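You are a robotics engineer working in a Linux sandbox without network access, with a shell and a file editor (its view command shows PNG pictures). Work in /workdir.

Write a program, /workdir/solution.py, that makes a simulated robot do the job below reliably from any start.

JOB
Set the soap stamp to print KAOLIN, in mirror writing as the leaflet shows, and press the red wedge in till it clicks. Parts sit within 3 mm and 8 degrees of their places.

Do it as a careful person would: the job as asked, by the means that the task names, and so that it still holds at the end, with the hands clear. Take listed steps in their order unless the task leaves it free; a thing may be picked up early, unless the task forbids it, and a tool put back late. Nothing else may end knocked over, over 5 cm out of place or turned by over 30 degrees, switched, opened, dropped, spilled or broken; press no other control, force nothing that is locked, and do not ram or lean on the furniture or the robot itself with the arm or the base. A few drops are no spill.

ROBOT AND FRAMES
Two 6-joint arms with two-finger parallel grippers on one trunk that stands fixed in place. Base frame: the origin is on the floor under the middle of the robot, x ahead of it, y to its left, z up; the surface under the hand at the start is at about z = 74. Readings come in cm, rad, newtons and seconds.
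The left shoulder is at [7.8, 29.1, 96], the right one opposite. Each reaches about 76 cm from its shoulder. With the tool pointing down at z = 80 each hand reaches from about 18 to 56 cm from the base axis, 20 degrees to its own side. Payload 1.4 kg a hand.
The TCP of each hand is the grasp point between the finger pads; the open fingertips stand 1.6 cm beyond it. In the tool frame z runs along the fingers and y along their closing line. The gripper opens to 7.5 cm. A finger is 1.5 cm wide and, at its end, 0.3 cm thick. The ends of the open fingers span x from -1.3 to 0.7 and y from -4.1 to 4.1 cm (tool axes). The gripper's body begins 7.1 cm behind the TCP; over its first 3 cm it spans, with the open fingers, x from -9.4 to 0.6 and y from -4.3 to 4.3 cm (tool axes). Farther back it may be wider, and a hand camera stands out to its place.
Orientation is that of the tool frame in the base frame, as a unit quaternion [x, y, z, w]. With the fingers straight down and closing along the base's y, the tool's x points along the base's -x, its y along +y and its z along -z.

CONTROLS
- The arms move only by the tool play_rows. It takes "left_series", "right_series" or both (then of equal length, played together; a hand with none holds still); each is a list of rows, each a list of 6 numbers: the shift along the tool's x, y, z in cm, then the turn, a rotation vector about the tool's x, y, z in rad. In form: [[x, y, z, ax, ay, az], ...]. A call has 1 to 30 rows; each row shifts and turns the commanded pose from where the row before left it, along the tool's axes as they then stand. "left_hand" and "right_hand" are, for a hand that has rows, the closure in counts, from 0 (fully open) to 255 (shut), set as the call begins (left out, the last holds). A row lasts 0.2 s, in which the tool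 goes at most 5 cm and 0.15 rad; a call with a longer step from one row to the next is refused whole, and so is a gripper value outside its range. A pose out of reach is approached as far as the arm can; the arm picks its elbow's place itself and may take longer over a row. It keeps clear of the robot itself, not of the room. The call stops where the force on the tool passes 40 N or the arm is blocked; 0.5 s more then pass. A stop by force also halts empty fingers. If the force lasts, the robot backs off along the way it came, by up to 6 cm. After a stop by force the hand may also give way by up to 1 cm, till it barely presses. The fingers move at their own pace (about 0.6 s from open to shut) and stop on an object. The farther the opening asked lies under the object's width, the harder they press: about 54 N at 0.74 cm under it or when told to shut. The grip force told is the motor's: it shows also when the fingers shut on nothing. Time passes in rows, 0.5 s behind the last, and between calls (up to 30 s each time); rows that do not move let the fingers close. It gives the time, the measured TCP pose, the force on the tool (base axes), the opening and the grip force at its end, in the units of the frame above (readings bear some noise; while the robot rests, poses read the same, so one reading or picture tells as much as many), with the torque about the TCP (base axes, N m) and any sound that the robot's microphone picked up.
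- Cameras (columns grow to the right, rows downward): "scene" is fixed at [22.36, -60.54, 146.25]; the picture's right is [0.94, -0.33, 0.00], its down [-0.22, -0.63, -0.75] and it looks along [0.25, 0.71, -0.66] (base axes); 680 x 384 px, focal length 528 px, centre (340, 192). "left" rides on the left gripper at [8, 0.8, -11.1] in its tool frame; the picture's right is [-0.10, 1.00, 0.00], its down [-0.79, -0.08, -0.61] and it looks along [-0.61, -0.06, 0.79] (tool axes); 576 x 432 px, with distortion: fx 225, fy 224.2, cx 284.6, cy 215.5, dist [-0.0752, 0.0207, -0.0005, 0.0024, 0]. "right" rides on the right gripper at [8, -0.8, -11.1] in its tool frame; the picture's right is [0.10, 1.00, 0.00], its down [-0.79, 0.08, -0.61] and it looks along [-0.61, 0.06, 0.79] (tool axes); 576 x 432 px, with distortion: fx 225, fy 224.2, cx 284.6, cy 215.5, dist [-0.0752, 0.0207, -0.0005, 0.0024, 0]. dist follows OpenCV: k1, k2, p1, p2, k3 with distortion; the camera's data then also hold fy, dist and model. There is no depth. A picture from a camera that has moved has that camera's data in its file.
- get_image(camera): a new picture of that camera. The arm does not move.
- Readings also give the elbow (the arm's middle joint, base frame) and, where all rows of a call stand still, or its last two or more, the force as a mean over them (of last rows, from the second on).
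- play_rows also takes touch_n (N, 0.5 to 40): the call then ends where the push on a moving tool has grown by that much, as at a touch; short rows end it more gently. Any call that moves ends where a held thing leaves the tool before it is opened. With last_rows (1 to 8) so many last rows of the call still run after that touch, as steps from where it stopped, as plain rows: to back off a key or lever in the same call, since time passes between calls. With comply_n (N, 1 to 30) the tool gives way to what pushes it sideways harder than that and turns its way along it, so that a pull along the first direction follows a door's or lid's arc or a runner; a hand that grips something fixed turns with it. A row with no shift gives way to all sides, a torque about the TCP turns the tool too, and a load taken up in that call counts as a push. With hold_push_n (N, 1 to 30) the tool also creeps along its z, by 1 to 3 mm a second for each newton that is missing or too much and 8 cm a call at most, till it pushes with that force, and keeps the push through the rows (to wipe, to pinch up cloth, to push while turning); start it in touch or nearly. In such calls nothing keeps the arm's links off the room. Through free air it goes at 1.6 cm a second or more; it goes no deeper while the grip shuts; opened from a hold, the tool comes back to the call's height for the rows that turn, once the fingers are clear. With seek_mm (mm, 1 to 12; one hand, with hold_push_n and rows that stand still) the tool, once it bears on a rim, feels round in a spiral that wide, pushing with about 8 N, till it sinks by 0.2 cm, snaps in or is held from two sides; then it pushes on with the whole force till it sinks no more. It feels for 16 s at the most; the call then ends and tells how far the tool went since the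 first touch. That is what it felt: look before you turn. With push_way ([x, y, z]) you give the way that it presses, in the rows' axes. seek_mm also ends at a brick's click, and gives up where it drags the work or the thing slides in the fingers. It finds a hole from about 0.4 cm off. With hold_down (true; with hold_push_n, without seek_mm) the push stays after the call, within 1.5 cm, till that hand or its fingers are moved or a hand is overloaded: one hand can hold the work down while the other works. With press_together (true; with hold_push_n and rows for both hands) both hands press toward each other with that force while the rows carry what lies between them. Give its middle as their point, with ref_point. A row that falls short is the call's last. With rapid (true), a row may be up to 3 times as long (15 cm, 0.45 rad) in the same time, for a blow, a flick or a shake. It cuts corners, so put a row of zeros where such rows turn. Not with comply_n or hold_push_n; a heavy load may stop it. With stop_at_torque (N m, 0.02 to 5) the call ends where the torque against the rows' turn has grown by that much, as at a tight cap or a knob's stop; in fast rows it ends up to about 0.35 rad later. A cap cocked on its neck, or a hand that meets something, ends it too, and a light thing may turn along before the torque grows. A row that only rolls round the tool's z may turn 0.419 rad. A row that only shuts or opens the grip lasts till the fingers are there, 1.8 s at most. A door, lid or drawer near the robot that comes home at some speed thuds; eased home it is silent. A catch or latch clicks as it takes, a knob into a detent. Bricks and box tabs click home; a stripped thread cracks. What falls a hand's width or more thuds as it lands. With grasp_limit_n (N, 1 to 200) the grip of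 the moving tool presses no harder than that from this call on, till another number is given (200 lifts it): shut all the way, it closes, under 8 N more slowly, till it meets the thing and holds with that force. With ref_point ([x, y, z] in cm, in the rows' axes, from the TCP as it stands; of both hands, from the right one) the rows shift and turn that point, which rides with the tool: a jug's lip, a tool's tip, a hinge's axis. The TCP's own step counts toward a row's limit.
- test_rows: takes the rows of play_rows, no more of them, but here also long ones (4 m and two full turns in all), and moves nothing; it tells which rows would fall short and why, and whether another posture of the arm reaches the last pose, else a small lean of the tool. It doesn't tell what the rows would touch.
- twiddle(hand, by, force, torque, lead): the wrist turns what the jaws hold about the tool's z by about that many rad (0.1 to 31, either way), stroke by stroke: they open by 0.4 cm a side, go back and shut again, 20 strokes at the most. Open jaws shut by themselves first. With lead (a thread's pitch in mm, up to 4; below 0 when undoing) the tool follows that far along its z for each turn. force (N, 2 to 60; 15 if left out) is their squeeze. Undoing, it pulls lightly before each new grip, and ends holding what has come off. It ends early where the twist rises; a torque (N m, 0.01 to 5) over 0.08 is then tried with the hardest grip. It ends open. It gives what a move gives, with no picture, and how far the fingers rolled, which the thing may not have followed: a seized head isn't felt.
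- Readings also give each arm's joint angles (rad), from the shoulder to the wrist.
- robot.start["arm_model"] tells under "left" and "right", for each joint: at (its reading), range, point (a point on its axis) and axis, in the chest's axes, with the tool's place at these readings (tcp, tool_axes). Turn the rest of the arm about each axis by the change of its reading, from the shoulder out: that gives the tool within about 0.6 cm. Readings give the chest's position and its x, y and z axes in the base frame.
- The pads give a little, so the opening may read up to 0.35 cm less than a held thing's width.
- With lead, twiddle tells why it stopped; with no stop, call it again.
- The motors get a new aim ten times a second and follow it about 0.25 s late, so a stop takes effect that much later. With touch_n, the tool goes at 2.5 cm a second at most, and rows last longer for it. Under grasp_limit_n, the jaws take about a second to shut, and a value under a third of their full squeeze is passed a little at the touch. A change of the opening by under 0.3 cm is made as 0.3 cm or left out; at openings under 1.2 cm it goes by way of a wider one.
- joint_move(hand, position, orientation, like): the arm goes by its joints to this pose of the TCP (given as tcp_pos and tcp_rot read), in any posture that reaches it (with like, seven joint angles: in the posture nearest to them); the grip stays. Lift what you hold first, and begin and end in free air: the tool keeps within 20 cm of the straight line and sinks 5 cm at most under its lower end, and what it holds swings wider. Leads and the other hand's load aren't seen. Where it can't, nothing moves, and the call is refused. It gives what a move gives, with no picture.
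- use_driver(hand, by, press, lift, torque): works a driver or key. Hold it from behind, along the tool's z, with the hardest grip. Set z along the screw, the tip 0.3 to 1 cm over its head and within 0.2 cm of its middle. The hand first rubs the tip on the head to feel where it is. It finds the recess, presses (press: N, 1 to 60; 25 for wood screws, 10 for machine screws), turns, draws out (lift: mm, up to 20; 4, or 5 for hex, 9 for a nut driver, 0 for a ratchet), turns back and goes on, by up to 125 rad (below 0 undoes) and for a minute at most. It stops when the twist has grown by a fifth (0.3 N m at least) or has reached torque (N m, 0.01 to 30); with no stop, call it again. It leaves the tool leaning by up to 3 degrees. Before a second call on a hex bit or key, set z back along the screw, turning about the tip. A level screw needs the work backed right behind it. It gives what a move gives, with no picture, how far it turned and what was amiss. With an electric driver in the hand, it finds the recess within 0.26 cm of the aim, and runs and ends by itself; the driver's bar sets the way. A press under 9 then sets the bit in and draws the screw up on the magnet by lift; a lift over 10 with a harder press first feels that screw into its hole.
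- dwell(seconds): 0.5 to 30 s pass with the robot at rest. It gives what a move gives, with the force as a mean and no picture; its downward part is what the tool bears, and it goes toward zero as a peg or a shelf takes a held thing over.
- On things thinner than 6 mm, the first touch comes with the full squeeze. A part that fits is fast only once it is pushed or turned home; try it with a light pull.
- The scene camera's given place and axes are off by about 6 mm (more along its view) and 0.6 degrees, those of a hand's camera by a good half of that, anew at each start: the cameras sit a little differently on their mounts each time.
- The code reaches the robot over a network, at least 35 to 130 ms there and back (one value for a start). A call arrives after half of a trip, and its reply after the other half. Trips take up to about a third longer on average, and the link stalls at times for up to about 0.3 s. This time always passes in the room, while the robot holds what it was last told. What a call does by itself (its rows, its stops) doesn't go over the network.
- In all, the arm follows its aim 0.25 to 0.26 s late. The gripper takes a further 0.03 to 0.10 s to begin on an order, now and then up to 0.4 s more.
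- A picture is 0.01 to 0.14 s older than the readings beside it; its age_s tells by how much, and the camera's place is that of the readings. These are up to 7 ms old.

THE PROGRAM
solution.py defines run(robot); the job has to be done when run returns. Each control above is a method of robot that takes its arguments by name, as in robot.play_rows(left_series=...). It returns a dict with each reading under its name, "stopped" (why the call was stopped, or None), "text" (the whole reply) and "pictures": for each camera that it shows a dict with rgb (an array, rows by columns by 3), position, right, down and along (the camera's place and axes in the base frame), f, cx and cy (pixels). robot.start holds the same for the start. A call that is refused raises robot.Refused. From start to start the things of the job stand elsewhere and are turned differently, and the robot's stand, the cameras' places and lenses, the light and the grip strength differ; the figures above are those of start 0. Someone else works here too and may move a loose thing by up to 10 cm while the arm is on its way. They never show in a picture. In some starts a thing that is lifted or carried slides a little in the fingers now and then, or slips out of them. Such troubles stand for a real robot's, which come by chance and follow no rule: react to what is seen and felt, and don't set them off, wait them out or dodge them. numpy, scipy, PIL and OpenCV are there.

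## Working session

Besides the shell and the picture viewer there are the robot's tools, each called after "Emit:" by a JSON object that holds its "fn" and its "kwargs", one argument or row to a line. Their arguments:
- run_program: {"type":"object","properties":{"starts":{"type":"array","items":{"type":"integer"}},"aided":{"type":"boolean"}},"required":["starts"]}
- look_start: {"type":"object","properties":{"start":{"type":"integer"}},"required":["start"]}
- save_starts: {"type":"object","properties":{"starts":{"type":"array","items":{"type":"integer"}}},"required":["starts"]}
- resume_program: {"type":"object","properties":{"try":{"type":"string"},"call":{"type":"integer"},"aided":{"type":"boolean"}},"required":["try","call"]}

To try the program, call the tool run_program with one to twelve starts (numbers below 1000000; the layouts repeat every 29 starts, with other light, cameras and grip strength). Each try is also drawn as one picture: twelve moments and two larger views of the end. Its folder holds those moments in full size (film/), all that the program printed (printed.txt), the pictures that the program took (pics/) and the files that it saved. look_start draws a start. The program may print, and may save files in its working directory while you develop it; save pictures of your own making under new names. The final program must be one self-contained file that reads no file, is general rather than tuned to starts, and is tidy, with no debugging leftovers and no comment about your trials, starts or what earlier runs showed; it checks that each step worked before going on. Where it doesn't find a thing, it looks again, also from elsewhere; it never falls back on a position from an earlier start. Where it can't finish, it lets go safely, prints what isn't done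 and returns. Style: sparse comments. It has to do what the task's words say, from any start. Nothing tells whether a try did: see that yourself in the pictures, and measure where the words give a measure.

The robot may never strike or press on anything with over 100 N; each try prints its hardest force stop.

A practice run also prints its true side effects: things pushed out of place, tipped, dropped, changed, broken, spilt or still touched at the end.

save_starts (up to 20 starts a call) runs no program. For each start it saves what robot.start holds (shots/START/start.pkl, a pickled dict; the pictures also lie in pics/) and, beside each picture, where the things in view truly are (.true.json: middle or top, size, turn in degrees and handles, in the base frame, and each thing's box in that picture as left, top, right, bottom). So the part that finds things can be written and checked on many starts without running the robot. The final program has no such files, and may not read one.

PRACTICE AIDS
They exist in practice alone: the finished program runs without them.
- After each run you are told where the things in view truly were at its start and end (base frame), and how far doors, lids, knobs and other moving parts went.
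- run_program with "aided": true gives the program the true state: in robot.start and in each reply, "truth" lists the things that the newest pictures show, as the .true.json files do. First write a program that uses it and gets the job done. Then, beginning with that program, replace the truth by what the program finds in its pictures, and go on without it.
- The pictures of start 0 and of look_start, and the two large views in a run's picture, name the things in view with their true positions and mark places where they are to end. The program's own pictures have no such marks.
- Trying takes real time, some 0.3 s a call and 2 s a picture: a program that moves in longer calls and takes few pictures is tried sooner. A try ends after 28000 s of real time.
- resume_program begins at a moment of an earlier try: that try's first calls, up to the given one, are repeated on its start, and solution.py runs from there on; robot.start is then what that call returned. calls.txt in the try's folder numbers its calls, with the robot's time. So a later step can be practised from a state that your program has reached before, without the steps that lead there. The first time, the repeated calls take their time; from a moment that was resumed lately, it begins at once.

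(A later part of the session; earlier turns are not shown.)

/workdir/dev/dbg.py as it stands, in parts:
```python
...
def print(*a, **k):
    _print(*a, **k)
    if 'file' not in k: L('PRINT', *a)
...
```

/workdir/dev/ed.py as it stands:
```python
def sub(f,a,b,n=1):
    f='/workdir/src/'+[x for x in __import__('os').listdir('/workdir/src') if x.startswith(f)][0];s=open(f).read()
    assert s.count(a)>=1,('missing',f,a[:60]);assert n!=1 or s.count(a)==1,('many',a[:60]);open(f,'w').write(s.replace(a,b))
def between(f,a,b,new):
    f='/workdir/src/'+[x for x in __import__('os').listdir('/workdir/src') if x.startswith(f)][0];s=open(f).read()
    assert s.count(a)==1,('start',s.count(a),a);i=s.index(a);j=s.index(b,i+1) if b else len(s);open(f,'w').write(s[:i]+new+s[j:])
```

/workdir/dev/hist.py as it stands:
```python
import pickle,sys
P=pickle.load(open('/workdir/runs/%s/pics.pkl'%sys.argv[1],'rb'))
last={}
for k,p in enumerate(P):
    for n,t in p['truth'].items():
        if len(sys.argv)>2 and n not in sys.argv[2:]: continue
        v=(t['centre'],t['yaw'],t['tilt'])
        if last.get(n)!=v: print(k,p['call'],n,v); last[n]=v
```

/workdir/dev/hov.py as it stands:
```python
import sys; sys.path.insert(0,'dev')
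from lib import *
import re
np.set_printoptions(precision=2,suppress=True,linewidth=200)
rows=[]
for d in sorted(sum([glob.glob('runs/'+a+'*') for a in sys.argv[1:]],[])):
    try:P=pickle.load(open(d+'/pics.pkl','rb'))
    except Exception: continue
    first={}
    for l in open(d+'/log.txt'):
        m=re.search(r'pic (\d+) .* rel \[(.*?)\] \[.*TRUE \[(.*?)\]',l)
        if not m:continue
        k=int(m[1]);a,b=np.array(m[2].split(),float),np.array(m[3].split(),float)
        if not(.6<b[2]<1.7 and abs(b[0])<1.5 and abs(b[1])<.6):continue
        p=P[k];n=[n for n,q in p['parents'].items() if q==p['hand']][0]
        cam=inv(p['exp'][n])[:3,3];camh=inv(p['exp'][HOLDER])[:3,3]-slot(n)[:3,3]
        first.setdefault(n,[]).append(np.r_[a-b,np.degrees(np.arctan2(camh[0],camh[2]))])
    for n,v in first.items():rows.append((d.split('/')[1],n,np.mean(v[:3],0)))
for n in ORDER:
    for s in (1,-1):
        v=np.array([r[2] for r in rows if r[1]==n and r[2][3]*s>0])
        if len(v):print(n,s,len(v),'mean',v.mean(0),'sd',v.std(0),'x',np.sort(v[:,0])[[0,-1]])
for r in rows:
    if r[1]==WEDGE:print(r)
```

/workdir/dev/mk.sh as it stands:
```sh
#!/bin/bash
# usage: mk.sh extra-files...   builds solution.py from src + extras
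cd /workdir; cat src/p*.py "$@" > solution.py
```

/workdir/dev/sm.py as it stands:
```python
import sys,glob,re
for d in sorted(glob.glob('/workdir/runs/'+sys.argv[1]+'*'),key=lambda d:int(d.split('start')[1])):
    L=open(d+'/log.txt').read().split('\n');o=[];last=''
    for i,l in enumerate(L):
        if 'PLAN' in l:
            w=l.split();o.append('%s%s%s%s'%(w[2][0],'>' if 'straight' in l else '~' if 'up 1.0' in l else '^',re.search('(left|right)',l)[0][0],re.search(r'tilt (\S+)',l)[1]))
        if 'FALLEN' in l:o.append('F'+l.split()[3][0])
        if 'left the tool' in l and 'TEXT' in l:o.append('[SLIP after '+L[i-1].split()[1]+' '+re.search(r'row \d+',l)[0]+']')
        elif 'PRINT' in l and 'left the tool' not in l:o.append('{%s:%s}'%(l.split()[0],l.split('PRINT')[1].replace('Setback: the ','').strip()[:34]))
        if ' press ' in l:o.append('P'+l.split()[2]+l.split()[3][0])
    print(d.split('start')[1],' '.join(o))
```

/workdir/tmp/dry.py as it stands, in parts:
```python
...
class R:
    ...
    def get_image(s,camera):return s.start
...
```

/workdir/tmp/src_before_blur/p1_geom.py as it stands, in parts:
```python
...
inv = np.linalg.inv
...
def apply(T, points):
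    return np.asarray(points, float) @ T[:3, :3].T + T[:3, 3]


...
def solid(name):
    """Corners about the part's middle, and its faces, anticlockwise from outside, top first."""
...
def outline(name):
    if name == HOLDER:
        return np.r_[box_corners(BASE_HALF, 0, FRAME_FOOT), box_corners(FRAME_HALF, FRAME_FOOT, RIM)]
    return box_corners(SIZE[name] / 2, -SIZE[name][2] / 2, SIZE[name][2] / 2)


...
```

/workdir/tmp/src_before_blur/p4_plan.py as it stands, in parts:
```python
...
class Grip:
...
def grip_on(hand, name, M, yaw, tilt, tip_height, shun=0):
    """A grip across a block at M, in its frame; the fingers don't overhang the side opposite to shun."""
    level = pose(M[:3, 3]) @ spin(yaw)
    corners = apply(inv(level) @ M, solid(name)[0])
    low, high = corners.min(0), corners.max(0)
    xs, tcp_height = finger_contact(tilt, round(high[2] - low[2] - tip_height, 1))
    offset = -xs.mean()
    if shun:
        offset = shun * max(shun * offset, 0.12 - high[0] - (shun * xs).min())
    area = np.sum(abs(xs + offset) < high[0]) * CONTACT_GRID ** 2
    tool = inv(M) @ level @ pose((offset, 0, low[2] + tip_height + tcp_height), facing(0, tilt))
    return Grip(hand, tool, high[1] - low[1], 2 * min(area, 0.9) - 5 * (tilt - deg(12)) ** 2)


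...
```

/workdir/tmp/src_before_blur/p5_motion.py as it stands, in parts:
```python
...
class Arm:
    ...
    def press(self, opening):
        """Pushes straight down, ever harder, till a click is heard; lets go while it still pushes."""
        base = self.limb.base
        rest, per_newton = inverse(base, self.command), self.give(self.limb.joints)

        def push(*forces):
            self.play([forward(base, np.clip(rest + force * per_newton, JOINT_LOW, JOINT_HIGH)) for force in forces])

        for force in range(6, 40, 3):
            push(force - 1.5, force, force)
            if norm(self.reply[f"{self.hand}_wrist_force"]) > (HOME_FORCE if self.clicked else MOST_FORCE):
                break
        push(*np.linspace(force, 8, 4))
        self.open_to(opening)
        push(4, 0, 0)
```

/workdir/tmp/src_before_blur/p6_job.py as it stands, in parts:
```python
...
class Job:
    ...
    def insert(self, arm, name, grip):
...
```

```bash
cd /workdir && cat > tmp/e.py <<'E'
import sys;sys.path.insert(0,'dev')
from ed import *
sub('p4','''    corners = apply(inv(level) @ M, solid(name)[0])
    low, high = corners.min(0), corners.max(0)
''','''    corners = apply(inv(level) @ M, solid(name)[0])
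    low, high = corners.min(0), corners.max(0)
    width = np.ptp(apply(inv(level) @ M, outline(name))[:, 1])
''')
sub('p4','return Grip(hand, tool, high[1] - low[1], 2 *','return Grip(hand, tool, width, 2 *')
sub('p5','push(*np.linspace(force, 8, 4))','push(*np.linspace(force, 2, 6))')
sub('p5','push(4, 0, 0)','push(0, 0)')
E
python3 tmp/e.py; for a in "79 A" "82 A" "81 N" "83 N" "80 A"; do set -- $a; python3 dev/hist.py 038_start$1 $2 | head -4| cut -c1-400; grep -B3 "isn't where\|has moved" runs/038_start$1/log.txt | cut -c1-120; done; python3 dev/hov.py 037 038 | cut -c1-150
```

```text
0 0 A ([56.2, 0.5, 75.2], -89.0, 0)
46 134 A ([57.6, 9.0, 75.2], -77.0, 0)
52 154 A ([40.7, 0.0, 79.8], -166.0, 1)
53 162 A ([40.8, -0.3, 75.2], -166.0, 0)
  286   approach [0.25 0.01 0.18] bias [-3  3 -8  2 -6 -3]
  286   pic 46 l h h:0.00 
  286   track A False 
  286 PRINT Setback: the A isn't where it was
0 0 A ([39.3, 33.5, 75.2], 0.0, 0)
39 147 A ([44.8, 33.1, 75.2], 4.0, 0)
43 163 A ([42.4, 27.1, 80.1], 35.0, 0)
44 171 A ([42.3, 27.1, 75.2], 34.0, 0)
  334   approach [ 0.35  0.06 -0.11] bias [-3 -7 -8  6 -4 -4]
  334   pic 39 l   
  334   track A False 
  334 PRINT Setback: the A isn't where it was
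0 0 N ([47.4, -17.3, 75.2], -12.0, 0)
11 28 N ([52.7, -23.1, 75.2], 0.0, 0)
16 48 N ([46.6, -17.8, 80.0], 30.0, 0)
17 56 N ([46.8, -17.7, 75.2], 30.0, 0)
   68   approach [-0.01  0.03 -0.08] bias [-2 -2 -8  7 -4 -3]
   68   pic 11 r h h:0.06 
   68   track N False 
   68 PRINT Setback: the N isn't where it was
0 0 N ([35.4, 16.7, 75.2], 46.0, 0)
10 26 N ([31.9, 25.3, 75.2], 38.0, 0)
14 41 N ([24.6, 6.8, 81.4], -93.0, 2)
15 43 N ([24.5, 6.7, 78.8], -93.0, 1)
   59   approach [-0.31  0.14 -0.36] bias [-4 -5 -7  3 -7 -3]
   59   pic 10 l h h:0.06 
   59   track N False 
   59 PRINT Setback: the N isn't where it was
0 0 A ([45.2, 5.6, 75.2], 104.0, 0)
45 165 A ([46.5, 11.7, 75.2], 109.0, 0)
46 169 A ([47.3, 15.0, 75.2], 108.0, 0)
49 181 A ([30.0, 20.5, 81.3], 81.0, 1)
  385 PLAN A call 161 straight left tilt 10 merit 6.9 at [45.1   6.69] q [-0.56  0.92  1.34  0.76  0.13  0.8 ]
  394   approach [0.45 0.22 0.46] bias [ 4 -1 -8 -1 -4  2]
  394   pic 45 l A A:0.04! 
  394 PRINT Setback: the A has moved
  394 PLAN A call 165 straight left tilt 10 merit 6.9 at [46.28 12.37] q [-0.44  0.86  1.45  0.71  0.14  0.85]
  400   approach [ 0.11  0.03 -0.04] bias [  3   0 -12   4  -6   1]
  400   pic 46 l ATh h:0.00 A:0.04! 
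  400 PRINT Setback: the A has moved
N 1 9 mean [-0.09  0.   -0.01 44.21] sd [0.05 0.04 0.08 4.86] x [-0.18 -0.01]
N -1 3 mean [  0.13  -0.03  -0.03 -31.44] sd [0.05 0.02 0.05 4.22] x [0.06 0.19]
I 1 9 mean [-0.08 -0.    0.01 45.01] sd [0.05 0.05 0.09 4.73] x [-0.17  0.02]
I -1 3 mean [  0.1    0.    -0.02 -35.81] sd [0.06 0.02 0.09 7.03] x [0.06 0.19]
L 1 10 mean [-0.08  0.01 -0.02 43.86] sd [0.08 0.02 0.08 5.25] x [-0.19  0.05]
L -1 2 mean [  0.12  -0.04   0.   -42.58] sd [0.07 0.01 0.02 4.31] x [0.05 0.19]
O 1 9 mean [-0.09  0.03  0.01 45.66] sd [0.1  0.03 0.1  3.64] x [-0.23  0.15]
O -1 3 mean [  0.11  -0.05  -0.04 -40.2 ] sd [0.02 0.03 0.03 4.21] x [0.08 0.13]
A 1 8 mean [-0.09  0.01  0.01 42.88] sd [0.05 0.03 0.07 3.93] x [-0.17  0.  ]
A -1 4 mean [  0.11   0.01  -0.04 -43.95] sd [0.05 0.02 0.06 4.56] x [0.05 0.16]
K 1 6 mean [-0.1  -0.02 -0.01 40.41] sd [0.05 0.05 0.06 7.63] x [-0.16 -0.01]
K -1 6 mean [  0.11   0.01  -0.06 -43.67] sd [0.05 0.03 0.05 3.97] x [0.04 0.18]
wedge 1 6 mean [ 0.02 -0.01 -0.   34.07] sd [ 0.07  0.05  0.08 10.23] x [-0.11  0.1 ]
wedge -1 6 mean [  0.04   0.02  -0.1  -41.77] sd [0.07 0.05 0.08 3.17] x [-0.06  0.18]
('037_start58', 'wedge', array([ 0.03, -0.05,  0.05, 24.38]))
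('038_start73', 'wedge', array([  0.04,  -0.01,  -0.13, -41.36]))
('038_start75', 'wedge', array([ -0.06,   0.03,  -0.04, -39.01]))
('038_start76', 'wedge', array([ 0.1 , -0.09,  0.06, 39.87]))
('038_start78', 'wedge', array([ 0.06,  0.07,  0.  , 25.03]))
('038_start79', 'wedge', array([-0.11, -0.01, -0.05, 41.59]))
('038_start80', 'wedge', array([  0.01,  -0.05,  -0.15, -37.86]))
('038_start81', 'wedge', array([  0.18,   0.08,  -0.08, -46.04]))
('038_start82', 'wedge', array([-0.01, -0.04, -0.15, 23.61]))
('038_start83', 'wedge', array([  0.  ,   0.  ,   0.  , -45.92]))
('038_start84', 'wedge', array([ 0.05,  0.03,  0.07, 49.96]))
('038_start86', 'wedge', array([  0.07,   0.07,  -0.23, -40.4 ]))
```

```bash
cd /workdir && dev/mk.sh dev/dbg.py
```

```text
(no output)
```

Emit:
{"fn": "run_program", "kwargs": {
  "starts": [88,89,90,91,92,93,94,95,96,97,98,99],
  "aided": true
}}

```text
start 88: the program ran to its end; ended at 552 s after 240 calls; force stops 0; side effects: none; picture: runs/040_start88/film.png
truly, at the start (base frame, cm): stamp holder middle [32.2, 3.4, 75.8], turned 71.0 degrees; letter n block middle [61.9, -6.3, 75.2], turned 10.0 degrees; letter i block middle [57.3, 0.1, 75.2], turned -6.0 degrees; letter l block middle [48.5, -2.9, 75.2], turned 158.0 degrees; letter o block middle [51.3, -9.3, 75.2], turned 54.0 degrees; letter a block middle [53.5, 3.2, 75.2], turned 22.0 degrees; letter k block middle [45.0, 1.5, 75.2], turned 8.0 degrees; lock wedge middle [41.2, 24.7, 75.0], turned -41.0 degrees; letter t block middle [43.3, 10.0, 75.2], turned -90.0 degrees; battery pack middle [47.3, 28.0, 76.2], turned -90.0 degrees; letter e block middle [49.8, -13.0, 75.2], turned -90.0 degrees; clamp knob middle [47.3, 35.5, 75.0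], turned -90.0 degrees; kaolin dose jar middle [56.3, 26.5, 76.7], turned -90.0 degrees; stand post middle [47.3, 42.5, 82.8], turned -90.0 degrees; mould tube middle [53.3, -31.0, 80.0], turned -90.0 degrees; holder arm middle [55.3, 38.3, 74.7], turned 180.0 degrees
truly, at the end (base frame, cm): stamp holder middle [32.2, 3.4, 75.8], turned 71.0 degrees; letter n block middle [30.8, -0.5, 77.9], turned 71.0 degrees; letter i block middle [31.2, 0.6, 77.9], turned -109.0 degrees; letter l block middle [31.6, 1.8, 77.9], turned 71.0 degrees; letter o block middle [32.1, 3.1, 77.9], turned 71.0 degrees; letter a block middle [32.5, 4.5, 77.9], turned 71.0 degrees; letter k block middle [33.0, 5.8, 77.9], turned 71.0 degrees; lock wedge middle [33.5, 7.2, 77.8], turned -110.0 degrees; stand post middle [47.3, 42.5, 82.8], turned -90.0 degrees; silicone end plug middle [47.8, -40.0, 75.0], turned -90.0 degrees; clamp knob middle [47.3, 35.5, 75.0], turned -90.0 degrees; battery pack middle [47.3, 28.0, 76.2], turned -90.0 degrees; mould tube middle [53.3, -31.0, 80.0], turned -90.0 degrees; holder arm middle [55.3, 38.3, 74.7], turned 180.0 degrees; flower screen middle [56.8, -40.0, 75.1], turned -90.0 degrees; column mould base middle [54.8, -55.0, 82.5], turned -90.0 degrees
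Done: the stamp reads KAOLIN in mirror writing, and the wedge has clicked.
calls 240 pics 62 time 551.9 cpu 33

start 89: the program ran to its end; ended at 472 s after 181 calls; force stops 0; side effects: none; picture: runs/040_start89/film.png
truly, at the start (base frame, cm): stamp holder middle [36.2, -4.4, 75.8], turned 89.0 degrees; letter n block middle [43.7, 2.6, 75.2], turned -163.0 degrees; letter i block middle [49.0, 10.4, 75.2], turned -178.0 degrees; letter l block middle [52.5, 6.7, 75.2], turned 159.0 degrees; letter o block middle [51.7, -15.3, 75.2], turned -46.0 degrees; letter a block middle [56.5, 10.1, 75.2], turned 170.0 degrees; letter k block middle [53.8, 2.4, 75.2], turned -110.0 degrees; lock wedge middle [61.5, 5.3, 75.0], turned 66.0 degrees; mould tube middle [53.3, -26.0, 80.0], turned -90.0 degrees; letter t block middle [43.3, 15.0, 75.2], turned -90.0 degrees; letter e block middle [49.8, -8.0, 75.2], turned -90.0 degrees; silicone end plug middle [47.8, -35.0, 75.0], turned -90.0 degrees; battery pack middle [47.3, 33.0, 76.2], turned -90.0 degrees; flower screen middle [56.8, -35.0, 75.1], turned -90.0 degrees; pull rod middle [66.3, -36.0, 83.0], turned -90.0 degrees; kaolin dose jar middle [56.3, 31.5, 76.7], turned -90.0 degrees
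truly, at the end (base frame, cm): stamp holder middle [36.2, -4.4, 75.8], turned 89.0 degrees; letter n block middle [36.2, -8.5, 77.9], turned 90.0 degrees; letter i block middle [36.2, -5.6, 77.2], turned -90.0 degrees; letter l block middle [52.5, 6.7, 75.2], turned 159.0 degrees; letter o block middle [51.7, -15.3, 75.2], turned -46.0 degrees; letter a block middle [56.5, 10.1, 75.2], turned 170.0 degrees; letter k block middle [53.8, 2.4, 75.2], turned -110.0 degrees; lock wedge middle [61.5, 5.3, 75.0], turned 66.0 degrees; stand post middle [47.3, 47.5, 82.8], turned -90.0 degrees; clamp knob middle [47.3, 40.5, 75.0], turned -90.0 degrees; battery pack middle [47.3, 33.0, 76.2], turned -90.0 degrees; silicone end plug middle [47.8, -35.0, 75.0], turned -90.0 degrees; mould tube middle [53.3, -26.0, 80.0], turned -90.0 degrees; column mould base middle [54.8, -50.0, 82.5], turned -90.0 degrees; holder arm middle [55.3, 43.3, 74.7], turned 180.0 degrees; kaolin dose jar middle [56.3, 31.5, 76.7], turned -90.0 degrees
Setback: the I isn't in the channel
Setback: the I isn't to be found
Setback: the I isn't to be found
Not done: the wedge, and the letters I L O A K
calls 181 pics 58 time 471.7 cpu 44

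start 90: the program ran to its end; ended at 414 s after 208 calls; force stops 0; side effects: none; picture: runs/040_start90/film.png
truly, at the start (base frame, cm): stamp holder middle [41.3, 18.3, 75.8], turned 157.0 degrees; letter n block middle [36.3, 27.9, 75.2], turned -126.0 degrees; letter i block middle [52.1, 11.2, 75.2], turned -18.0 degrees; letter l block middle [53.4, 25.5, 75.2], turned 42.0 degrees; letter o block middle [63.3, 6.7, 75.2], turned -9.0 degrees; letter a block middle [53.0, 32.2, 75.2], turned -171.0 degrees; letter k block middle [59.1, 20.3, 75.2], turned 179.0 degrees; lock wedge middle [39.4, -0.1, 75.0], turned -9.0 degrees; letter t block middle [48.3, 30.0, 75.2], turned -90.0 degrees; mould tube middle [58.3, -11.0, 80.0], turned -90.0 degrees; letter e block middle [54.8, 7.0, 75.2], turned -90.0 degrees; silicone end plug middle [52.8, -20.0, 75.0], turned -90.0 degrees; battery pack middle [52.3, 48.0, 76.2], turned -90.0 degrees; kaolin dose jar middle [61.3, 46.5, 76.7], turned -90.0 degrees; clamp knob middle [52.3, 55.5, 75.0], turned -90.0 degrees; flower screen middle [61.8, -20.0, 75.1], turned -90.0 degrees
truly, at the end (base frame, cm): stamp holder middle [41.3, 18.3, 75.8], turned 157.0 degrees; letter n block middle [45.0, 16.7, 77.9], turned 157.0 degrees; letter i block middle [43.9, 17.2, 77.9], turned -23.0 degrees; letter l block middle [42.8, 17.6, 77.9], turned 157.0 degrees; letter o block middle [41.5, 18.2, 77.9], turned -23.0 degrees; letter a block middle [40.2, 18.7, 77.9], turned 156.0 degrees; letter k block middle [38.9, 19.3, 77.9], turned 156.0 degrees; lock wedge middle [37.5, 19.9, 77.8], turned -24.0 degrees; letter t block middle [48.3, 30.0, 75.2], turned -90.0 degrees; battery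 pack middle [52.3, 48.0, 76.2], turned -90.0 degrees; kaolin dose jar middle [61.3, 46.5, 76.7], turned -90.0 degrees; column mould base middle [59.8, -35.0, 82.5], turned -90.0 degrees; silicone end plug middle [52.8, -20.0, 75.0], turned -90.0 degrees
Done: the stamp reads KAOLIN in mirror writing, and the wedge has clicked.
calls 208 pics 55 time 414.0 cpu 24

start 91: the program ran to its end; ended at 629 s after 290 calls; force stops 0; side effects: none; picture: runs/040_start91/film.png
truly, at the start (base frame, cm): stamp holder middle [51.2, 7.2, 75.8], turned -12.0 degrees; letter n block middle [40.6, 3.9, 75.2], turned -123.0 degrees; letter i block middle [48.6, -8.9, 75.2], turned -39.0 degrees; letter l block middle [63.4, 0.7, 75.2], turned 5.0 degrees; letter o block middle [43.0, -0.8, 75.2], turned 142.0 degrees; letter a block middle [37.5, 16.6, 75.2], turned -42.0 degrees; letter k block middle [35.1, -7.1, 75.2], turned -160.0 degrees; lock wedge middle [55.0, 15.2, 75.0], turned 115.0 degrees; stand post middle [52.3, 47.5, 82.8], turned -90.0 degrees; letter e block middle [54.8, -8.0, 75.2], turned -90.0 degrees; mould tube middle [58.3, -26.0, 80.0], turned -90.0 degrees; clamp knob middle [52.3, 40.5, 75.0], turned -90.0 degrees; silicone end plug middle [52.8, -35.0, 75.0], turned -90.0 degrees; battery pack middle [52.3, 33.0, 76.2], turned -90.0 degrees; letter t block middle [48.3, 15.0, 75.2], turned -90.0 degrees; holder arm middle [60.3, 43.3, 74.7], turned -180.0 degrees
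truly, at the end (base frame, cm): stamp holder middle [51.2, 7.2, 75.8], turned -12.0 degrees; letter n block middle [47.2, 8.1, 77.9], turned -12.0 degrees; letter i block middle [48.4, 7.8, 77.9], turned -12.0 degrees; letter l block middle [49.5, 7.5, 77.9], turned -12.0 degrees; letter o block middle [50.9, 7.2, 77.9], turned 168.0 degrees; letter a block middle [52.3, 6.9, 77.9], turned -12.0 degrees; letter k block middle [53.6, 6.6, 77.9], turned -12.0 degrees; lock wedge middle [55.1, 6.3, 77.8], turned 168.0 degrees; stand post middle [52.3, 47.5, 82.8], turned -90.0 degrees; battery pack middle [52.3, 33.0, 76.2], turned -90.0 degrees; silicone end plug middle [52.8, -35.0, 75.0], turned -90.0 degrees; mould tube middle [58.3, -26.0, 80.0], turned -90.0 degrees; holder arm middle [60.3, 43.3, 74.7], turned -180.0 degrees; letter t block middle [48.3, 15.0, 75.2], turned -90.0 degrees; column mould base middle [59.8, -50.0, 82.5], turned -90.0 degrees; kaolin dose jar middle [61.3, 31.5, 76.7], turned -90.0 degrees
Setback: the L isn't where it was
Setback: the L isn't where it was
Setback: the L isn't where it was
Setback: the L isn't where it was
Done: the stamp reads KAOLIN in mirror writing, and the wedge has clicked.
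calls 290 pics 79 time 629.0 cpu 37

start 92: the program ran to its end; ended at 589 s after 266 calls; force stops 0; side effects: none; picture: runs/040_start92/film.png
truly, at the start (base frame, cm): stamp holder middle [55.5, 20.8, 75.8], turned 66.0 degrees; letter n block middle [50.8, 32.1, 75.2], turned -40.0 degrees; letter i block middle [43.5, -7.6, 75.2], turned 57.0 degrees; letter l block middle [34.3, 16.6, 75.2], turned 13.0 degrees; letter o block middle [52.4, 5.6, 75.2], turned -39.0 degrees; letter a block middle [49.0, -7.6, 75.2], turned -171.0 degrees; letter k block middle [58.8, -8.7, 75.2], turned -15.0 degrees; lock wedge middle [54.0, -1.7, 75.0], turned -166.0 degrees; letter t block middle [43.3, 20.0, 75.2], turned -90.0 degrees; silicone end plug middle [47.8, -30.0, 75.0], turned -90.0 degrees; column mould base middle [54.8, -45.0, 82.5], turned -90.0 degrees; letter e block middle [49.8, -3.0, 75.2], turned -90.0 degrees; battery pack middle [47.3, 38.0, 76.2], turned -90.0 degrees; mould tube middle [53.3, -21.0, 80.0], turned -90.0 degrees; flower screen middle [56.8, -30.0, 75.1], turned -90.0 degrees; kaolin dose jar middle [56.3, 36.5, 76.7], turned -90.0 degrees
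truly, at the end (base frame, cm): stamp holder middle [55.5, 20.8, 75.8], turned 66.0 degrees; letter n block middle [53.8, 17.1, 77.9], turned -114.0 degrees; letter i block middle [54.3, 18.2, 77.9], turned -114.0 degrees; letter l block middle [54.8, 19.3, 77.9], turned 66.0 degrees; letter o block middle [55.4, 20.6, 77.9], turned 66.0 degrees; letter a block middle [55.9, 21.9, 77.9], turned 66.0 degrees; letter k block middle [56.5, 23.1, 77.9], turned 66.0 degrees; lock wedge middle [57.2, 24.5, 77.8], turned 65.0 degrees; battery pack middle [47.3, 38.0, 76.2], turned -90.0 degrees; silicone end plug middle [47.8, -30.0, 75.0], turned -90.0 degrees; letter t block middle [43.3, 20.0, 75.2], turned -90.0 degrees; kaolin dose jar middle [56.3, 36.5, 76.7], turned -90.0 degrees; column mould base middle [54.8, -45.0, 82.5], turned -90.0 degrees; holder arm middle [55.3, 48.3, 74.7], turned 180.0 degrees; mould tube middle [53.3, -21.0, 80.0], turned -90.0 degrees; flower screen middle [56.8, -30.0, 75.1], turned -90.0 degrees
Done: the stamp reads KAOLIN in mirror writing, and the wedge has clicked.
calls 266 pics 68 time 588.6 cpu 31

start 93: the program ran to its end; ended at 521 s after 247 calls; force stops 0; side effects: none; picture: runs/040_start93/film.png
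truly, at the start (base frame, cm): stamp holder middle [43.6, 5.8, 75.8], turned -99.0 degrees; letter n block middle [54.0, 8.4, 75.2], turned 69.0 degrees; letter i block middle [59.3, -14.5, 75.2], turned -109.0 degrees; letter l block middle [34.1, 29.8, 75.2], turned -108.0 degrees; letter o block middle [61.1, 18.3, 75.2], turned 145.0 degrees; letter a block middle [34.5, 15.2, 75.2], turned 178.0 degrees; letter k block middle [45.4, 16.2, 75.2], turned 82.0 degrees; lock wedge middle [57.7, 13.0, 75.0], turned -43.0 degrees; letter t block middle [43.3, 20.0, 75.2], turned -90.0 degrees; mould tube middle [53.3, -21.0, 80.0], turned -90.0 degrees; letter e block middle [49.8, -3.0, 75.2], turned -90.0 degrees; silicone end plug middle [47.8, -30.0, 75.0], turned -90.0 degrees; battery pack middle [47.3, 38.0, 76.2], turned -90.0 degrees; flower screen middle [56.8, -30.0, 75.1], turned -90.0 degrees; kaolin dose jar middle [56.3, 36.5, 76.7], turned -90.0 degrees; pull rod middle [66.3, -31.0, 83.0], turned -90.0 degrees
truly, at the end (base frame, cm): stamp holder middle [43.6, 5.8, 75.8], turned -99.0 degrees; letter n block middle [44.3, 9.8, 77.9], turned 81.0 degrees; letter i block middle [44.1, 8.6, 77.9], turned -99.0 degrees; letter l block middle [43.9, 7.4, 77.9], turned -99.0 degrees; letter o block middle [43.7, 6.0, 77.9], turned -99.0 degrees; letter a block middle [43.5, 4.7, 77.9], turned -99.0 degrees; letter k block middle [43.2, 3.3, 77.9], turned -99.0 degrees; lock wedge middle [43.0, 1.8, 77.8], turned -99.0 degrees; battery pack middle [47.3, 38.0, 76.2], turned -90.0 degrees; silicone end plug middle [47.8, -30.0, 75.0], turned -90.0 degrees; column mould base middle [54.8, -45.0, 82.5], turned -90.0 degrees; kaolin dose jar middle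 [56.3, 36.5, 76.7], turned -90.0 degrees; mould tube middle [53.3, -21.0, 80.0], turned -90.0 degrees; holder arm middle [55.3, 48.3, 74.7], turned 180.0 degrees; flower screen middle [56.8, -30.0, 75.1], turned -90.0 degrees; pull rod middle [66.3, -31.0, 83.0], turned -90.0 degrees
Setback: the left arm stopped: stopped in row 7 (left hand): the held thing left the tool; the commanded pose is now the measured one
Setback: the left arm stopped: stopped in row 8 (left hand): the held thing left the tool; the commanded pose is now the measured one
Setback: the O has slid in the fingers
Done: the stamp reads KAOLIN in mirror writing, and the wedge has clicked.
calls 247 pics 61 time 521.1 cpu 31

start 94: the program ran to its end; ended at 456 s after 211 calls; force stops 0; side effects: none; picture: runs/040_start94/film.png
truly, at the start (base frame, cm): stamp holder middle [48.4, 8.3, 75.8], turned -179.0 degrees; letter n block middle [40.9, -0.7, 75.2], turned 120.0 degrees; letter i block middle [33.3, -4.9, 75.2], turned -93.0 degrees; letter l block middle [53.8, -5.5, 75.2], turned -79.0 degrees; letter o block middle [61.5, 18.0, 75.2], turned 105.0 degrees; letter a block middle [49.1, 21.3, 75.2], turned -122.0 degrees; letter k block middle [36.8, 0.7, 75.2], turned -165.0 degrees; lock wedge middle [42.3, 25.1, 75.0], turned -16.0 degrees; letter e block middle [49.8, -3.0, 75.2], turned -90.0 degrees; letter t block middle [43.3, 20.0, 75.2], turned -90.0 degrees; mould tube middle [53.3, -21.0, 80.0], turned -90.0 degrees; silicone end plug middle [47.8, -30.0, 75.0], turned -90.0 degrees; battery pack middle [47.3, 38.0, 76.2], turned -90.0 degrees; flower screen middle [56.8, -30.0, 75.1], turned -90.0 degrees; kaolin dose jar middle [56.3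, 36.5, 76.7], turned -90.0 degrees; clamp knob middle [47.3, 45.5, 75.0], turned -90.0 degrees
truly, at the end (base frame, cm): stamp holder middle [48.4, 8.3, 75.8], turned -179.0 degrees; letter n block middle [52.5, 8.4, 77.9], turned -179.0 degrees; letter i block middle [51.3, 8.4, 77.9], turned 1.0 degrees; letter l block middle [50.1, 8.3, 77.9], turned -179.0 degrees; letter o block middle [48.7, 8.3, 77.9], turned -179.0 degrees; letter a block middle [47.3, 8.3, 77.9], turned -179.0 degrees; letter k block middle [45.9, 8.2, 77.9], turned -179.0 degrees; lock wedge middle [44.4, 8.2, 77.8], turned 0.0 degrees; stand post middle [47.3, 52.5, 82.8], turned -90.0 degrees; battery pack middle [47.3, 38.0, 76.2], turned -90.0 degrees; clamp knob middle [47.3, 45.5, 75.0], turned -90.0 degrees; silicone end plug middle [47.8, -30.0, 75.0], turned -90.0 degrees; letter t block middle [43.3, 20.0, 75.2], turned -90.0 degrees; kaolin dose jar middle [56.3, 36.5, 76.7], turned -90.0 degrees; column mould base middle [54.8, -45.0, 82.5], turned -90.0 degrees; holder arm middle [55.3, 48.3, 74.7], turned 180.0 degrees
Done: the stamp reads KAOLIN in mirror writing, and the wedge has clicked.
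calls 211 pics 56 time 455.9 cpu 29

start 95: the program ran to its end; ended at 1220 s after 471 calls; force stops 0; side effects: none; picture: runs/040_start95/film.png
truly, at the start (base frame, cm): stamp holder middle [46.1, 5.6, 75.8], turned -128.0 degrees; letter n block middle [57.4, 16.1, 75.2], turned 39.0 degrees; letter i block middle [57.5, -3.7, 75.2], turned 98.0 degrees; letter l block middle [34.1, -11.8, 75.2], turned -5.0 degrees; letter o block middle [45.2, -15.3, 75.2], turned -52.0 degrees; letter a block middle [60.2, 23.0, 75.2], turned -107.0 degrees; letter k block middle [34.7, -0.4, 75.2], turned -106.0 degrees; lock wedge middle [60.4, 5.8, 75.0], turned 13.0 degrees; mould tube middle [58.3, -26.0, 80.0], turned -90.0 degrees; letter t block middle [48.3, 15.0, 75.2], turned -90.0 degrees; letter e block middle [54.8, -8.0, 75.2], turned -90.0 degrees; silicone end plug middle [52.8, -35.0, 75.0], turned -90.0 degrees; battery pack middle [52.3, 33.0, 76.2], turned -90.0 degrees; flower screen middle [61.8, -35.0, 75.1], turned -90.0 degrees; pull rod middle [71.3, -36.0, 83.0], turned -90.0 degrees; kaolin dose jar middle [61.3, 31.5, 76.7], turned -90.0 degrees
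truly, at the end (base frame, cm): stamp holder middle [46.1, 5.6, 75.8], turned -128.0 degrees; letter n block middle [48.6, 8.8, 77.9], turned 52.0 degrees; letter i block middle [47.9, 7.9, 77.9], turned -128.0 degrees; letter l block middle [47.1, 6.9, 77.9], turned -128.0 degrees; letter o block middle [46.3, 5.8, 77.9], turned 52.0 degrees; letter a block middle [45.4, 4.7, 77.9], turned -128.0 degrees; letter k block middle [44.5, 3.7, 77.9], turned -128.0 degrees; lock wedge middle [43.6, 2.4, 77.8], turned 52.0 degrees; battery pack middle [52.3, 33.0, 76.2], turned -90.0 degrees; silicone end plug middle [52.8, -35.0, 75.0], turned -90.0 degrees; mould tube middle [58.3, -26.0, 80.0], turned -90.0 degrees; holder arm middle [60.3, 43.3, 74.7], turned 180.0 degrees; column mould base middle [59.8, -50.0, 82.5], turned -90.0 degrees; letter t block middle [48.3, 15.0, 75.2], turned -90.0 degrees; kaolin dose jar middle [61.3, 31.5, 76.7], turned -90.0 degrees; flower screen middle [61.8, -35.0, 75.1], turned -90.0 degrees
Setback: the L doesn't go into the channel
Setback: the wedge doesn't go into the channel
Done: the stamp reads KAOLIN in mirror writing, and the wedge has clicked.
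calls 471 pics 118 time 1219.8 cpu 50

start 96: the program ran to its end; ended at 510 s after 243 calls; force stops 0; side effects: none; picture: runs/040_start96/film.png
truly, at the start (base frame, cm): stamp holder middle [43.5, 5.7, 75.8], turned -97.0 degrees; letter n block middle [49.3, 15.4, 75.2], turned 141.0 degrees; letter i block middle [62.9, 8.8, 75.2], turned -124.0 degrees; letter l block middle [52.6, 3.1, 75.2], turned -25.0 degrees; letter o block middle [54.4, 23.9, 75.2], turned 134.0 degrees; letter a block middle [49.1, 19.1, 75.2], turned -177.0 degrees; letter k block middle [46.3, -5.5, 75.2], turned 9.0 degrees; lock wedge middle [33.8, 3.1, 75.0], turned -47.0 degrees; stand post middle [47.3, 52.5, 82.8], turned -90.0 degrees; letter e block middle [49.8, -3.0, 75.2], turned -90.0 degrees; clamp knob middle [47.3, 45.5, 75.0], turned -90.0 degrees; mould tube middle [53.3, -21.0, 80.0], turned -90.0 degrees; battery pack middle [47.3, 38.0, 76.2], turned -90.0 degrees; letter t block middle [43.3, 20.0, 75.2], turned -90.0 degrees; silicone end plug middle [47.8, -30.0, 75.0], turned -90.0 degrees; holder arm middle [55.3, 48.3, 74.7], turned -180.0 degrees
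truly, at the end (base frame, cm): stamp holder middle [41.9, 4.5, 75.8], turned -96.0 degrees; letter n block middle [42.3, 8.5, 77.9], turned -96.0 degrees; letter i block middle [42.2, 7.3, 77.9], turned 84.0 degrees; letter l block middle [42.1, 6.1, 77.9], turned -96.0 degrees; letter o block middle [42.0, 4.7, 77.9], turned 84.0 degrees; letter a block middle [41.8, 3.3, 77.9], turned -96.0 degrees; letter k block middle [41.7, 1.9, 77.9], turned -96.0 degrees; lock wedge middle [41.5, 0.5, 77.8], turned -96.0 degrees; stand post middle [47.3, 52.5, 82.8], turned -90.0 degrees; battery pack middle [47.3, 38.0, 76.2], turned -90.0 degrees; silicone end plug middle [47.8, -30.0, 75.0], turned -90.0 degrees; letter t block middle [43.3, 20.0, 75.2], turned -90.0 degrees; kaolin dose jar middle [56.3, 36.5, 76.7], turned -90.0 degrees; column mould base middle [54.8, -45.0, 82.5], turned -90.0 degrees; holder arm middle [55.3, 48.3, 74.7], turned -180.0 degrees; mould tube middle [53.3, -21.0, 80.0], turned -90.0 degrees
Setback: the left arm stopped: stopped in row 13 (left hand): the held thing left the tool; the commanded pose is now the measured one
Setback: the A isn't where it was
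Setback: the left arm stopped: stopped in row 3 (left hand): the arm was blocked (hand on something outside); the commanded pose is now the measured one
Not done: these letters don't show in their places: N I L O A K
calls 243 pics 64 time 509.6 cpu 34

start 97: the program ran to its end; ended at 483 s after 226 calls; force stops 0; side effects: none; picture: runs/040_start97/film.png
truly, at the start (base frame, cm): stamp holder middle [34.2, -2.0, 75.8], turned 25.0 degrees; letter n block middle [39.6, 19.4, 75.2], turned 49.0 degrees; letter i block middle [53.5, 8.9, 75.2], turned 115.0 degrees; letter l block middle [47.4, 29.6, 75.2], turned 64.0 degrees; letter o block middle [55.4, 31.1, 75.2], turned -153.0 degrees; letter a block middle [38.6, 40.3, 75.2], turned -117.0 degrees; letter k block middle [39.4, 9.3, 75.2], turned -136.0 degrees; lock wedge middle [50.9, 22.4, 75.0], turned 147.0 degrees; letter t block middle [43.3, 30.0, 75.2], turned -90.0 degrees; letter e block middle [49.8, 7.0, 75.2], turned -90.0 degrees; mould tube middle [53.3, -11.0, 80.0], turned -90.0 degrees; silicone end plug middle [47.8, -20.0, 75.0], turned -90.0 degrees; battery pack middle [47.3, 48.0, 76.2], turned -90.0 degrees; flower screen middle [56.8, -20.0, 75.1], turned -90.0 degrees; soap stamp leaflet middle [71.6, 15.4, 87.3], turned -86.0 degrees; kaolin dose jar middle [56.3, 46.5, 76.7], turned -90.0 degrees
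truly, at the end (base frame, cm): stamp holder middle [34.2, -1.9, 75.8], turned 25.0 degrees; letter n block middle [30.5, -3.7, 77.9], turned -155.0 degrees; letter i block middle [31.6, -3.1, 77.9], turned 25.0 degrees; letter l block middle [32.7, -2.6, 77.9], turned 25.0 degrees; letter o block middle [34.0, -2.0, 77.9], turned -155.0 degrees; letter a block middle [35.3, -1.5, 77.9], turned 25.0 degrees; letter k block middle [36.5, -0.9, 77.9], turned 25.0 degrees; lock wedge middle [37.9, -0.2, 77.8], turned -155.0 degrees; battery pack middle [47.3, 48.0, 76.2], turned -90.0 degrees; letter t block middle [43.3, 30.0, 75.2], turned -90.0 degrees; stand post middle [47.3, 62.5, 82.8], turned -90.0 degrees; clamp knob middle [47.3, 55.5, 75.0], turned -90.0 degrees; column mould base middle [54.8, -35.0, 82.5], turned -90.0 degrees; kaolin dose jar middle [56.3, 46.5, 76.7], turned -90.0 degrees; silicone end plug middle [47.8, -20.0, 75.0], turned -90.0 degrees; holder arm middle [55.3, 58.3, 74.7], turned 180.0 degrees
Done: the stamp reads KAOLIN in mirror writing, and the wedge has clicked.
calls 226 pics 62 time 483.2 cpu 27

start 98: the program ran to its end; ended at 491 s after 187 calls; force stops 0; side effects: none; picture: runs/040_start98/film.png
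truly, at the start (base frame, cm): stamp holder middle [52.0, 4.9, 75.8], turned -101.0 degrees; letter n block middle [41.8, -10.5, 75.2], turned 151.0 degrees; letter i block middle [50.3, -4.8, 75.2], turned -95.0 degrees; letter l block middle [44.3, -17.2, 75.2], turned -115.0 degrees; letter o block middle [34.4, -20.1, 75.2], turned -120.0 degrees; letter a block middle [43.4, -3.7, 75.2], turned 0.0 degrees; letter k block middle [55.4, -22.9, 75.2], turned -4.0 degrees; lock wedge middle [37.7, -6.9, 75.0], turned 3.0 degrees; letter t block middle [43.3, 10.0, 75.2], turned -90.0 degrees; letter e block middle [49.8, -13.0, 75.2], turned -90.0 degrees; mould tube middle [53.3, -31.0, 80.0], turned -90.0 degrees; battery pack middle [47.3, 28.0, 76.2], turned -90.0 degrees; silicone end plug middle [47.8, -40.0, 75.0], turned -90.0 degrees; kaolin dose jar middle [56.3, 26.5, 76.7], turned -90.0 degrees; clamp knob middle [47.3, 35.5, 75.0], turned -90.0 degrees; flower screen middle [56.8, -40.0, 75.1], turned -90.0 degrees
truly, at the end (base frame, cm): stamp holder middle [32.8, 15.0, 75.8], turned -101.0 degrees; letter i block middle [50.3, -4.8, 75.2], turned -95.0 degrees; letter l block middle [44.3, -17.2, 75.2], turned -115.0 degrees; letter o block middle [34.4, -20.1, 75.2], turned -120.0 degrees; letter a block middle [43.4, -3.7, 75.2], turned 0.0 degrees; letter k block middle [55.4, -22.9, 75.2], turned -4.0 degrees; lock wedge middle [37.7, -6.9, 75.0], turned 3.0 degrees; stand post middle [47.3, 42.5, 82.8], turned -90.0 degrees; clamp knob middle [47.3, 35.5, 75.0], turned -90.0 degrees; silicone end plug middle [47.8, -40.0, 75.0], turned -90.0 degrees; battery pack middle [47.3, 28.0, 76.2], turned -90.0 degrees; mould tube middle [53.3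, -31.0, 80.0], turned -90.0 degrees; holder arm middle [55.3, 38.3, 74.7], turned 180.0 degrees; flower screen middle [56.8, -40.0, 75.1], turned -90.0 degrees; column mould base middle [54.8, -55.0, 82.5], turned -90.0 degrees; kaolin dose jar middle [56.3, 26.5, 76.7], turned -90.0 degrees
Setback: the N isn't in the channel
Setback: the N isn't to be found
Setback: the N isn't to be found
Not done: the wedge, and the letters N I L O A K
calls 187 pics 56 time 491.4 cpu 44

start 99: the program ran to its end; ended at 100 s after 30 calls; force stops 0; side effects: none; picture: runs/040_start99/film.png
truly, at the start (base frame, cm): stamp holder middle [62.8, 2.1, 75.8], turned -98.0 degrees; letter n block middle [52.2, 13.3, 75.2], turned -121.0 degrees; letter i block middle [48.2, 16.7, 75.2], turned 84.0 degrees; letter l block middle [55.9, 33.1, 75.2], turned 89.0 degrees; letter o block middle [36.5, 15.8, 75.2], turned -133.0 degrees; letter a block middle [57.6, 13.5, 75.2], turned -119.0 degrees; letter k block middle [46.2, 26.5, 75.2], turned 36.0 degrees; lock wedge middle [39.1, 28.0, 75.0], turned -78.0 degrees; letter t block middle [48.3, 30.0, 75.2], turned -90.0 degrees; battery pack middle [52.3, 48.0, 76.2], turned -90.0 degrees; mould tube middle [58.3, -11.0, 80.0], turned -90.0 degrees; silicone end plug middle [52.8, -20.0, 75.0], turned -90.0 degrees; letter e block middle [54.8, 7.0, 75.2], turned -90.0 degrees; kaolin dose jar middle [61.3, 46.5, 76.7], turned -90.0 degrees; clamp knob middle [52.3, 55.5, 75.0], turned -90.0 degrees; stand post middle [52.3, 62.5, 82.8], turned -90.0 degrees
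truly, at the end (base frame, cm): stamp holder middle [63.8, -0.8, 75.8], turned -98.0 degrees; letter n block middle [52.2, 13.3, 75.2], turned -121.0 degrees; letter i block middle [48.2, 16.7, 75.2], turned 84.0 degrees; letter l block middle [55.9, 33.1, 75.2], turned 89.0 degrees; letter o block middle [36.5, 15.8, 75.2], turned -133.0 degrees; letter a block middle [57.6, 13.5, 75.2], turned -119.0 degrees; letter k block middle [46.2, 26.5, 75.2], turned 36.0 degrees; lock wedge middle [39.1, 28.0, 75.0], turned -78.0 degrees; letter t block middle [48.3, 30.0, 75.2], turned -90.0 degrees; battery pack middle [52.3, 48.0, 76.2], turned -90.0 degrees; stand post middle [52.3, 62.5, 82.8], turned -90.0 degrees; clamp knob middle [52.3, 55.5, 75.0], turned -90.0 degrees; column mould base middle [59.8, -35.0, 82.5], turned -90.0 degrees; kaolin dose jar middle [61.3, 46.5, 76.7], turned -90.0 degrees; silicone end plug middle [52.8, -20.0, 75.0], turned -90.0 degrees; holder arm middle [60.3, 58.3, 74.7], turned -180.0 degrees
Setback: the holder has moved
Setback: the N can't be gripped
Setback: the N can't be gripped
Setback: the N can't be gripped
Setback: the N can't be gripped
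Setback: the N can't be gripped
Setback: the N can't be gripped
Setback: the N can't be gripped
Setback: the N can't be gripped
Setback: the N can't be gripped
Not done: the wedge, and the letters N I L O A K
calls 30 pics 12 time 100.4 cpu 59
```

```bash
cd /workdir && python3 dev/sm.py 040 | cut -c1-330; grep -n -A32 "PLAN I" runs/040_start89/log.txt | cut -c1-190 | tail -26
```

```text
88 N~r38 N>l10 I~l38 I>l10 L>l20 O>r20 A~l30 A>r10 K>r20 w>l20 P17T {546:Done: the stamp reads KAOLIN in mi} {552:calls 240 pics 62 time 551.9 cpu 3}
89 N>l20 I>l20 {190:I isn't in the channel} FF {317:I isn't to be found} FF {466:I isn't to be found} {466:Not done: the wedge, and the lette} {472:calls 181 pics 58 time 471.7 cpu 4}
90 N>l10 I>l20 L~l10 L>l10 O~l38 O>l10 A>l10 K>l20 w>l10 P16T {410:Done: the stamp reads KAOLIN in mi} {414:calls 208 pics 55 time 414.0 cpu 2}
91 N>l10 I~r10 I>l20 L~r44 {196:L isn't where it was} L~r50 {215:L isn't where it was} L~r50 {238:L isn't where it was} L~r50 {269:L isn't where it was} L~r50 L>l20 O>l20 A>l20 K~r10 K>l20 w>l20 P18T {624:Done: the stamp reads KAOLIN in mi} {629:calls 290 pics 79 time 629.0 cpu 3}
92 N~l30 N>l10 I>l-12 L>l10 O>l20 A~r20 A>l20 K~r38 K>l20 w~r30 w>l20 P18T {584:Done: the stamp reads KAOLIN in mi} {589:calls 266 pics 68 time 588.6 cpu 3}
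93 N~l20 [SLIP after squeeze row 7] N~l20 [SLIP after squeeze row 8] N>l20 I~r30 I>l20 L>l-0 O~l38 {315:O has slid in the fingers} O>l20 A>l-0 K>l10 w>l20 P19T {516:Done: the stamp reads KAOLIN in mi} {521:calls 247 pics 61 time 521.1 cpu 3}
94 N>l20 I>l20 L~r20 L>l20 O~l30 O>l10 A>l10 K>l10 w>l10 P16T {451:Done: the stamp reads KAOLIN in mi} {456:calls 211 pics 56 time 455.9 cpu 2}
95 N>l20 I~r30 I>l20 L>l20 {488:L doesn't go into the channel} L>l10 O>r20 A~l30 A>l10 K>l10 w~l44 w>l20 {1123:wedge doesn't go into the channel} w>l10 P17T {1211:Done: the stamp reads KAOLIN in mi} {1220:calls 471 pics 118 time 1219.8 cpu}
96 N>l-0 I~l38 I>l20 L>l20 O>l10 A~l10 [SLIP after line row 13] A>l10 {303:A isn't where it was} A>l-12 K>l20 w>l10 {464:left arm stopped: stopped in row 3} [SLIP after TEXT row 3] {505:Not done: these letters don't show} {510:calls 243 pics 64 time 509.6 cpu 3}
97 N>l10 I>l20 L>l10 O~l20 O>l10 A~l10 A>l10 K>l10 w>l10 P18T {478:Done: the stamp reads KAOLIN in mi} {483:calls 226 pics 62 time 483.2 cpu 2}
98 N~r10 N>l10 {243:N isn't in the channel} {360:N isn't to be found} {485:N isn't to be found} {485:Not done: the wedge, and the lette} {491:calls 187 pics 56 time 491.4 cpu 4}
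99 {66:holder has moved} {66:N can't be gripped} {66:N can't be gripped} {66:N can't be gripped} {66:N can't be gripped} {66:N can't be gripped} {66:N can't be gripped} {66:N can't be gripped} {66:N can't be gripped} {66:N can't be gripped} {66:Not done: the wedge, and the lette} {100:calls 30 pics 12 time 100.4 cpu 59}
36-  113   pic 17 l   
37-  113   track I True 
38-  115   line [ 0.  0. -2.] err [-0.    0.08 -0.06] F [-0.7, -1.0, 0.2]
39-  117   squeeze 1.93 19.3
40-  120   line [0. 0. 5.] err [0.02 0.1  0.01] F [-0.3, -0.6, -2.0]
41-  127   approach [-0.33 -0.2  -0.04] bias [ 4 -5 -6  4 -4 -1]
42-  127   pic 18 l Ih I:0.07 h:0.01  grip [ 0.    0.02 -0.54] rel [0.51 0.28 3.52] [-0.  0. -0.] TRUE [0.5  0.26 3.4 ] yaw 0 tilt 1
43-  127   seated N False [-0.04 -0.01] TRUE [ 0.   -0.07  0.  ] yaw 1 tilt 0
44-  131   approach [ 0.06  0.31 -0.07] bias [  2  -1 -13   8  -4  -5]
45-  131   pic 19 l Ih I:0.07 h:0.00  grip [-0.01  0.02 -1.03] rel [ 0.93 -0.07  1.13] [-0.  1. -0.] TRUE [ 0.9  -0.03  1.  ] yaw 0 tilt 1
46-  131   seated N False [-0.04 -0.01] TRUE [ 0.   -0.07  0.  ] yaw 1 tilt 0
47-  135   approach [-0.05  0.15 -0.15] bias [  1  -3 -14   6  -5  -7]
48-  135   pic 20 l Ih I:0.07 h:0.00  grip [-0.02  0.03 -1.39] rel [0.75 0.06 1.03] [ 0.  0. -0.] TRUE [0.8  0.07 0.9 ] yaw 0 tilt 2
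49-  135   seated N False [-0.04 -0.01] TRUE [ 0.   -0.07  0.  ] yaw 1 tilt 0
50-  137   line [-0.   0.  -1.1] err [0.04 0.2  0.03] F [0.3, -0.2, 2.7]
51-  141   line [-0.  -1.3  0. ] err [0.09 0.48 0.23] F [-2.6, 3.0, -0.6]
52-  144   line [0. 0. 5.] err [0.07 0.24 0.23] F [-0.3, 0.8, -1.9]
53-  144   pic 21 l h h:0.00 
54-  144   seated I False [0. 0.] TRUE [ 1.6  -0.02 -0.7 ] yaw 1 tilt 90
55-  144  inspect [36.66 -4.6 ] (24, None)
56-  152   approach [0.29 0.01 0.23] bias [-4 -2 -7  5 -6 -6]
57-  152   pic 22 l h h:0.00 
58-  152   seated I False [0. 0.] TRUE [ 1.6  -0.02 -0.7 ] yaw 1 tilt 90
59-  152  inspect [36.6  -4.57] (24, 0)
60-  164   approach [0.   0.12 0.03] bias [ -4   5 -18  13  -4  -8]
61-  164   pic 23 l h h:0.01 
```

```bash
cd /workdir && python3 dev/pv.py 040_start89 '[18,20,21,22]'; python3 dev/hist.py 040_start89 I N; grep -n "" runs/040_start89/calls.txt | sed -n 58,66p
```

```text
0 0 N ([43.7, 2.6, 75.2], -163.0, 0)
0 0 I ([49.0, 10.4, 75.2], -178.0, 0)
12 34 N ([35.7, -7.8, 81.2], 89.0, 1)
13 36 N ([36.1, -7.7, 79.0], 90.0, 2)
14 41 N ([36.2, -8.4, 77.9], 90.0, 0)
18 55 I ([35.9, -6.7, 81.3], 89.0, 1)
19 57 I ([36.2, -6.3, 78.9], 89.0, 1)
20 59 I ([36.1, -6.4, 78.8], 89.0, 2)
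21 64 N ([36.2, -8.5, 77.9], 90.0, 0)
21 64 I ([36.2, -5.6, 77.2], -90.0, 90)
58:58 135.3 s play_rows
59:59 135.4 s get_image
60:60 137.4 s play_rows
61:61 140.6 s play_rows
62:62 141.7 s play_rows
63:63 144.1 s play_rows
64:64 144.2 s get_image
65:65 147.9 s play_rows
66:66 151.5 s play_rows
```

View /workdir/tmp/a.png

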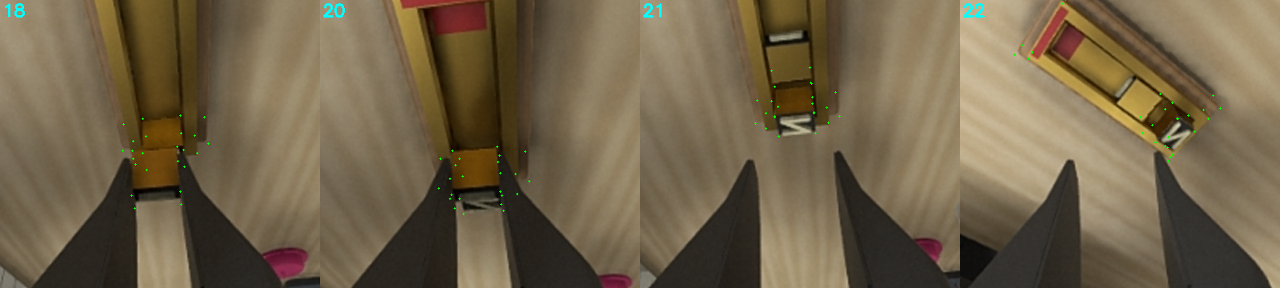

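```bash
cd /workdir && cat > solution.py <<'E'
def run(robot):
    s=robot.start
    print({k:v for k,v in s.items() if k.startswith('left_') and 'joint' not in k})
    for _ in range(2):
        o=robot.get_image(camera='left')
        print([(t['name'],t['centre'],t['yaw'],t['tilt']) for t in o['truth'] if 'letter i' in t['name'] or 'letter n' in t['name']])
        robot.dwell(seconds=0.5)
E
```

```text
(no output)
```

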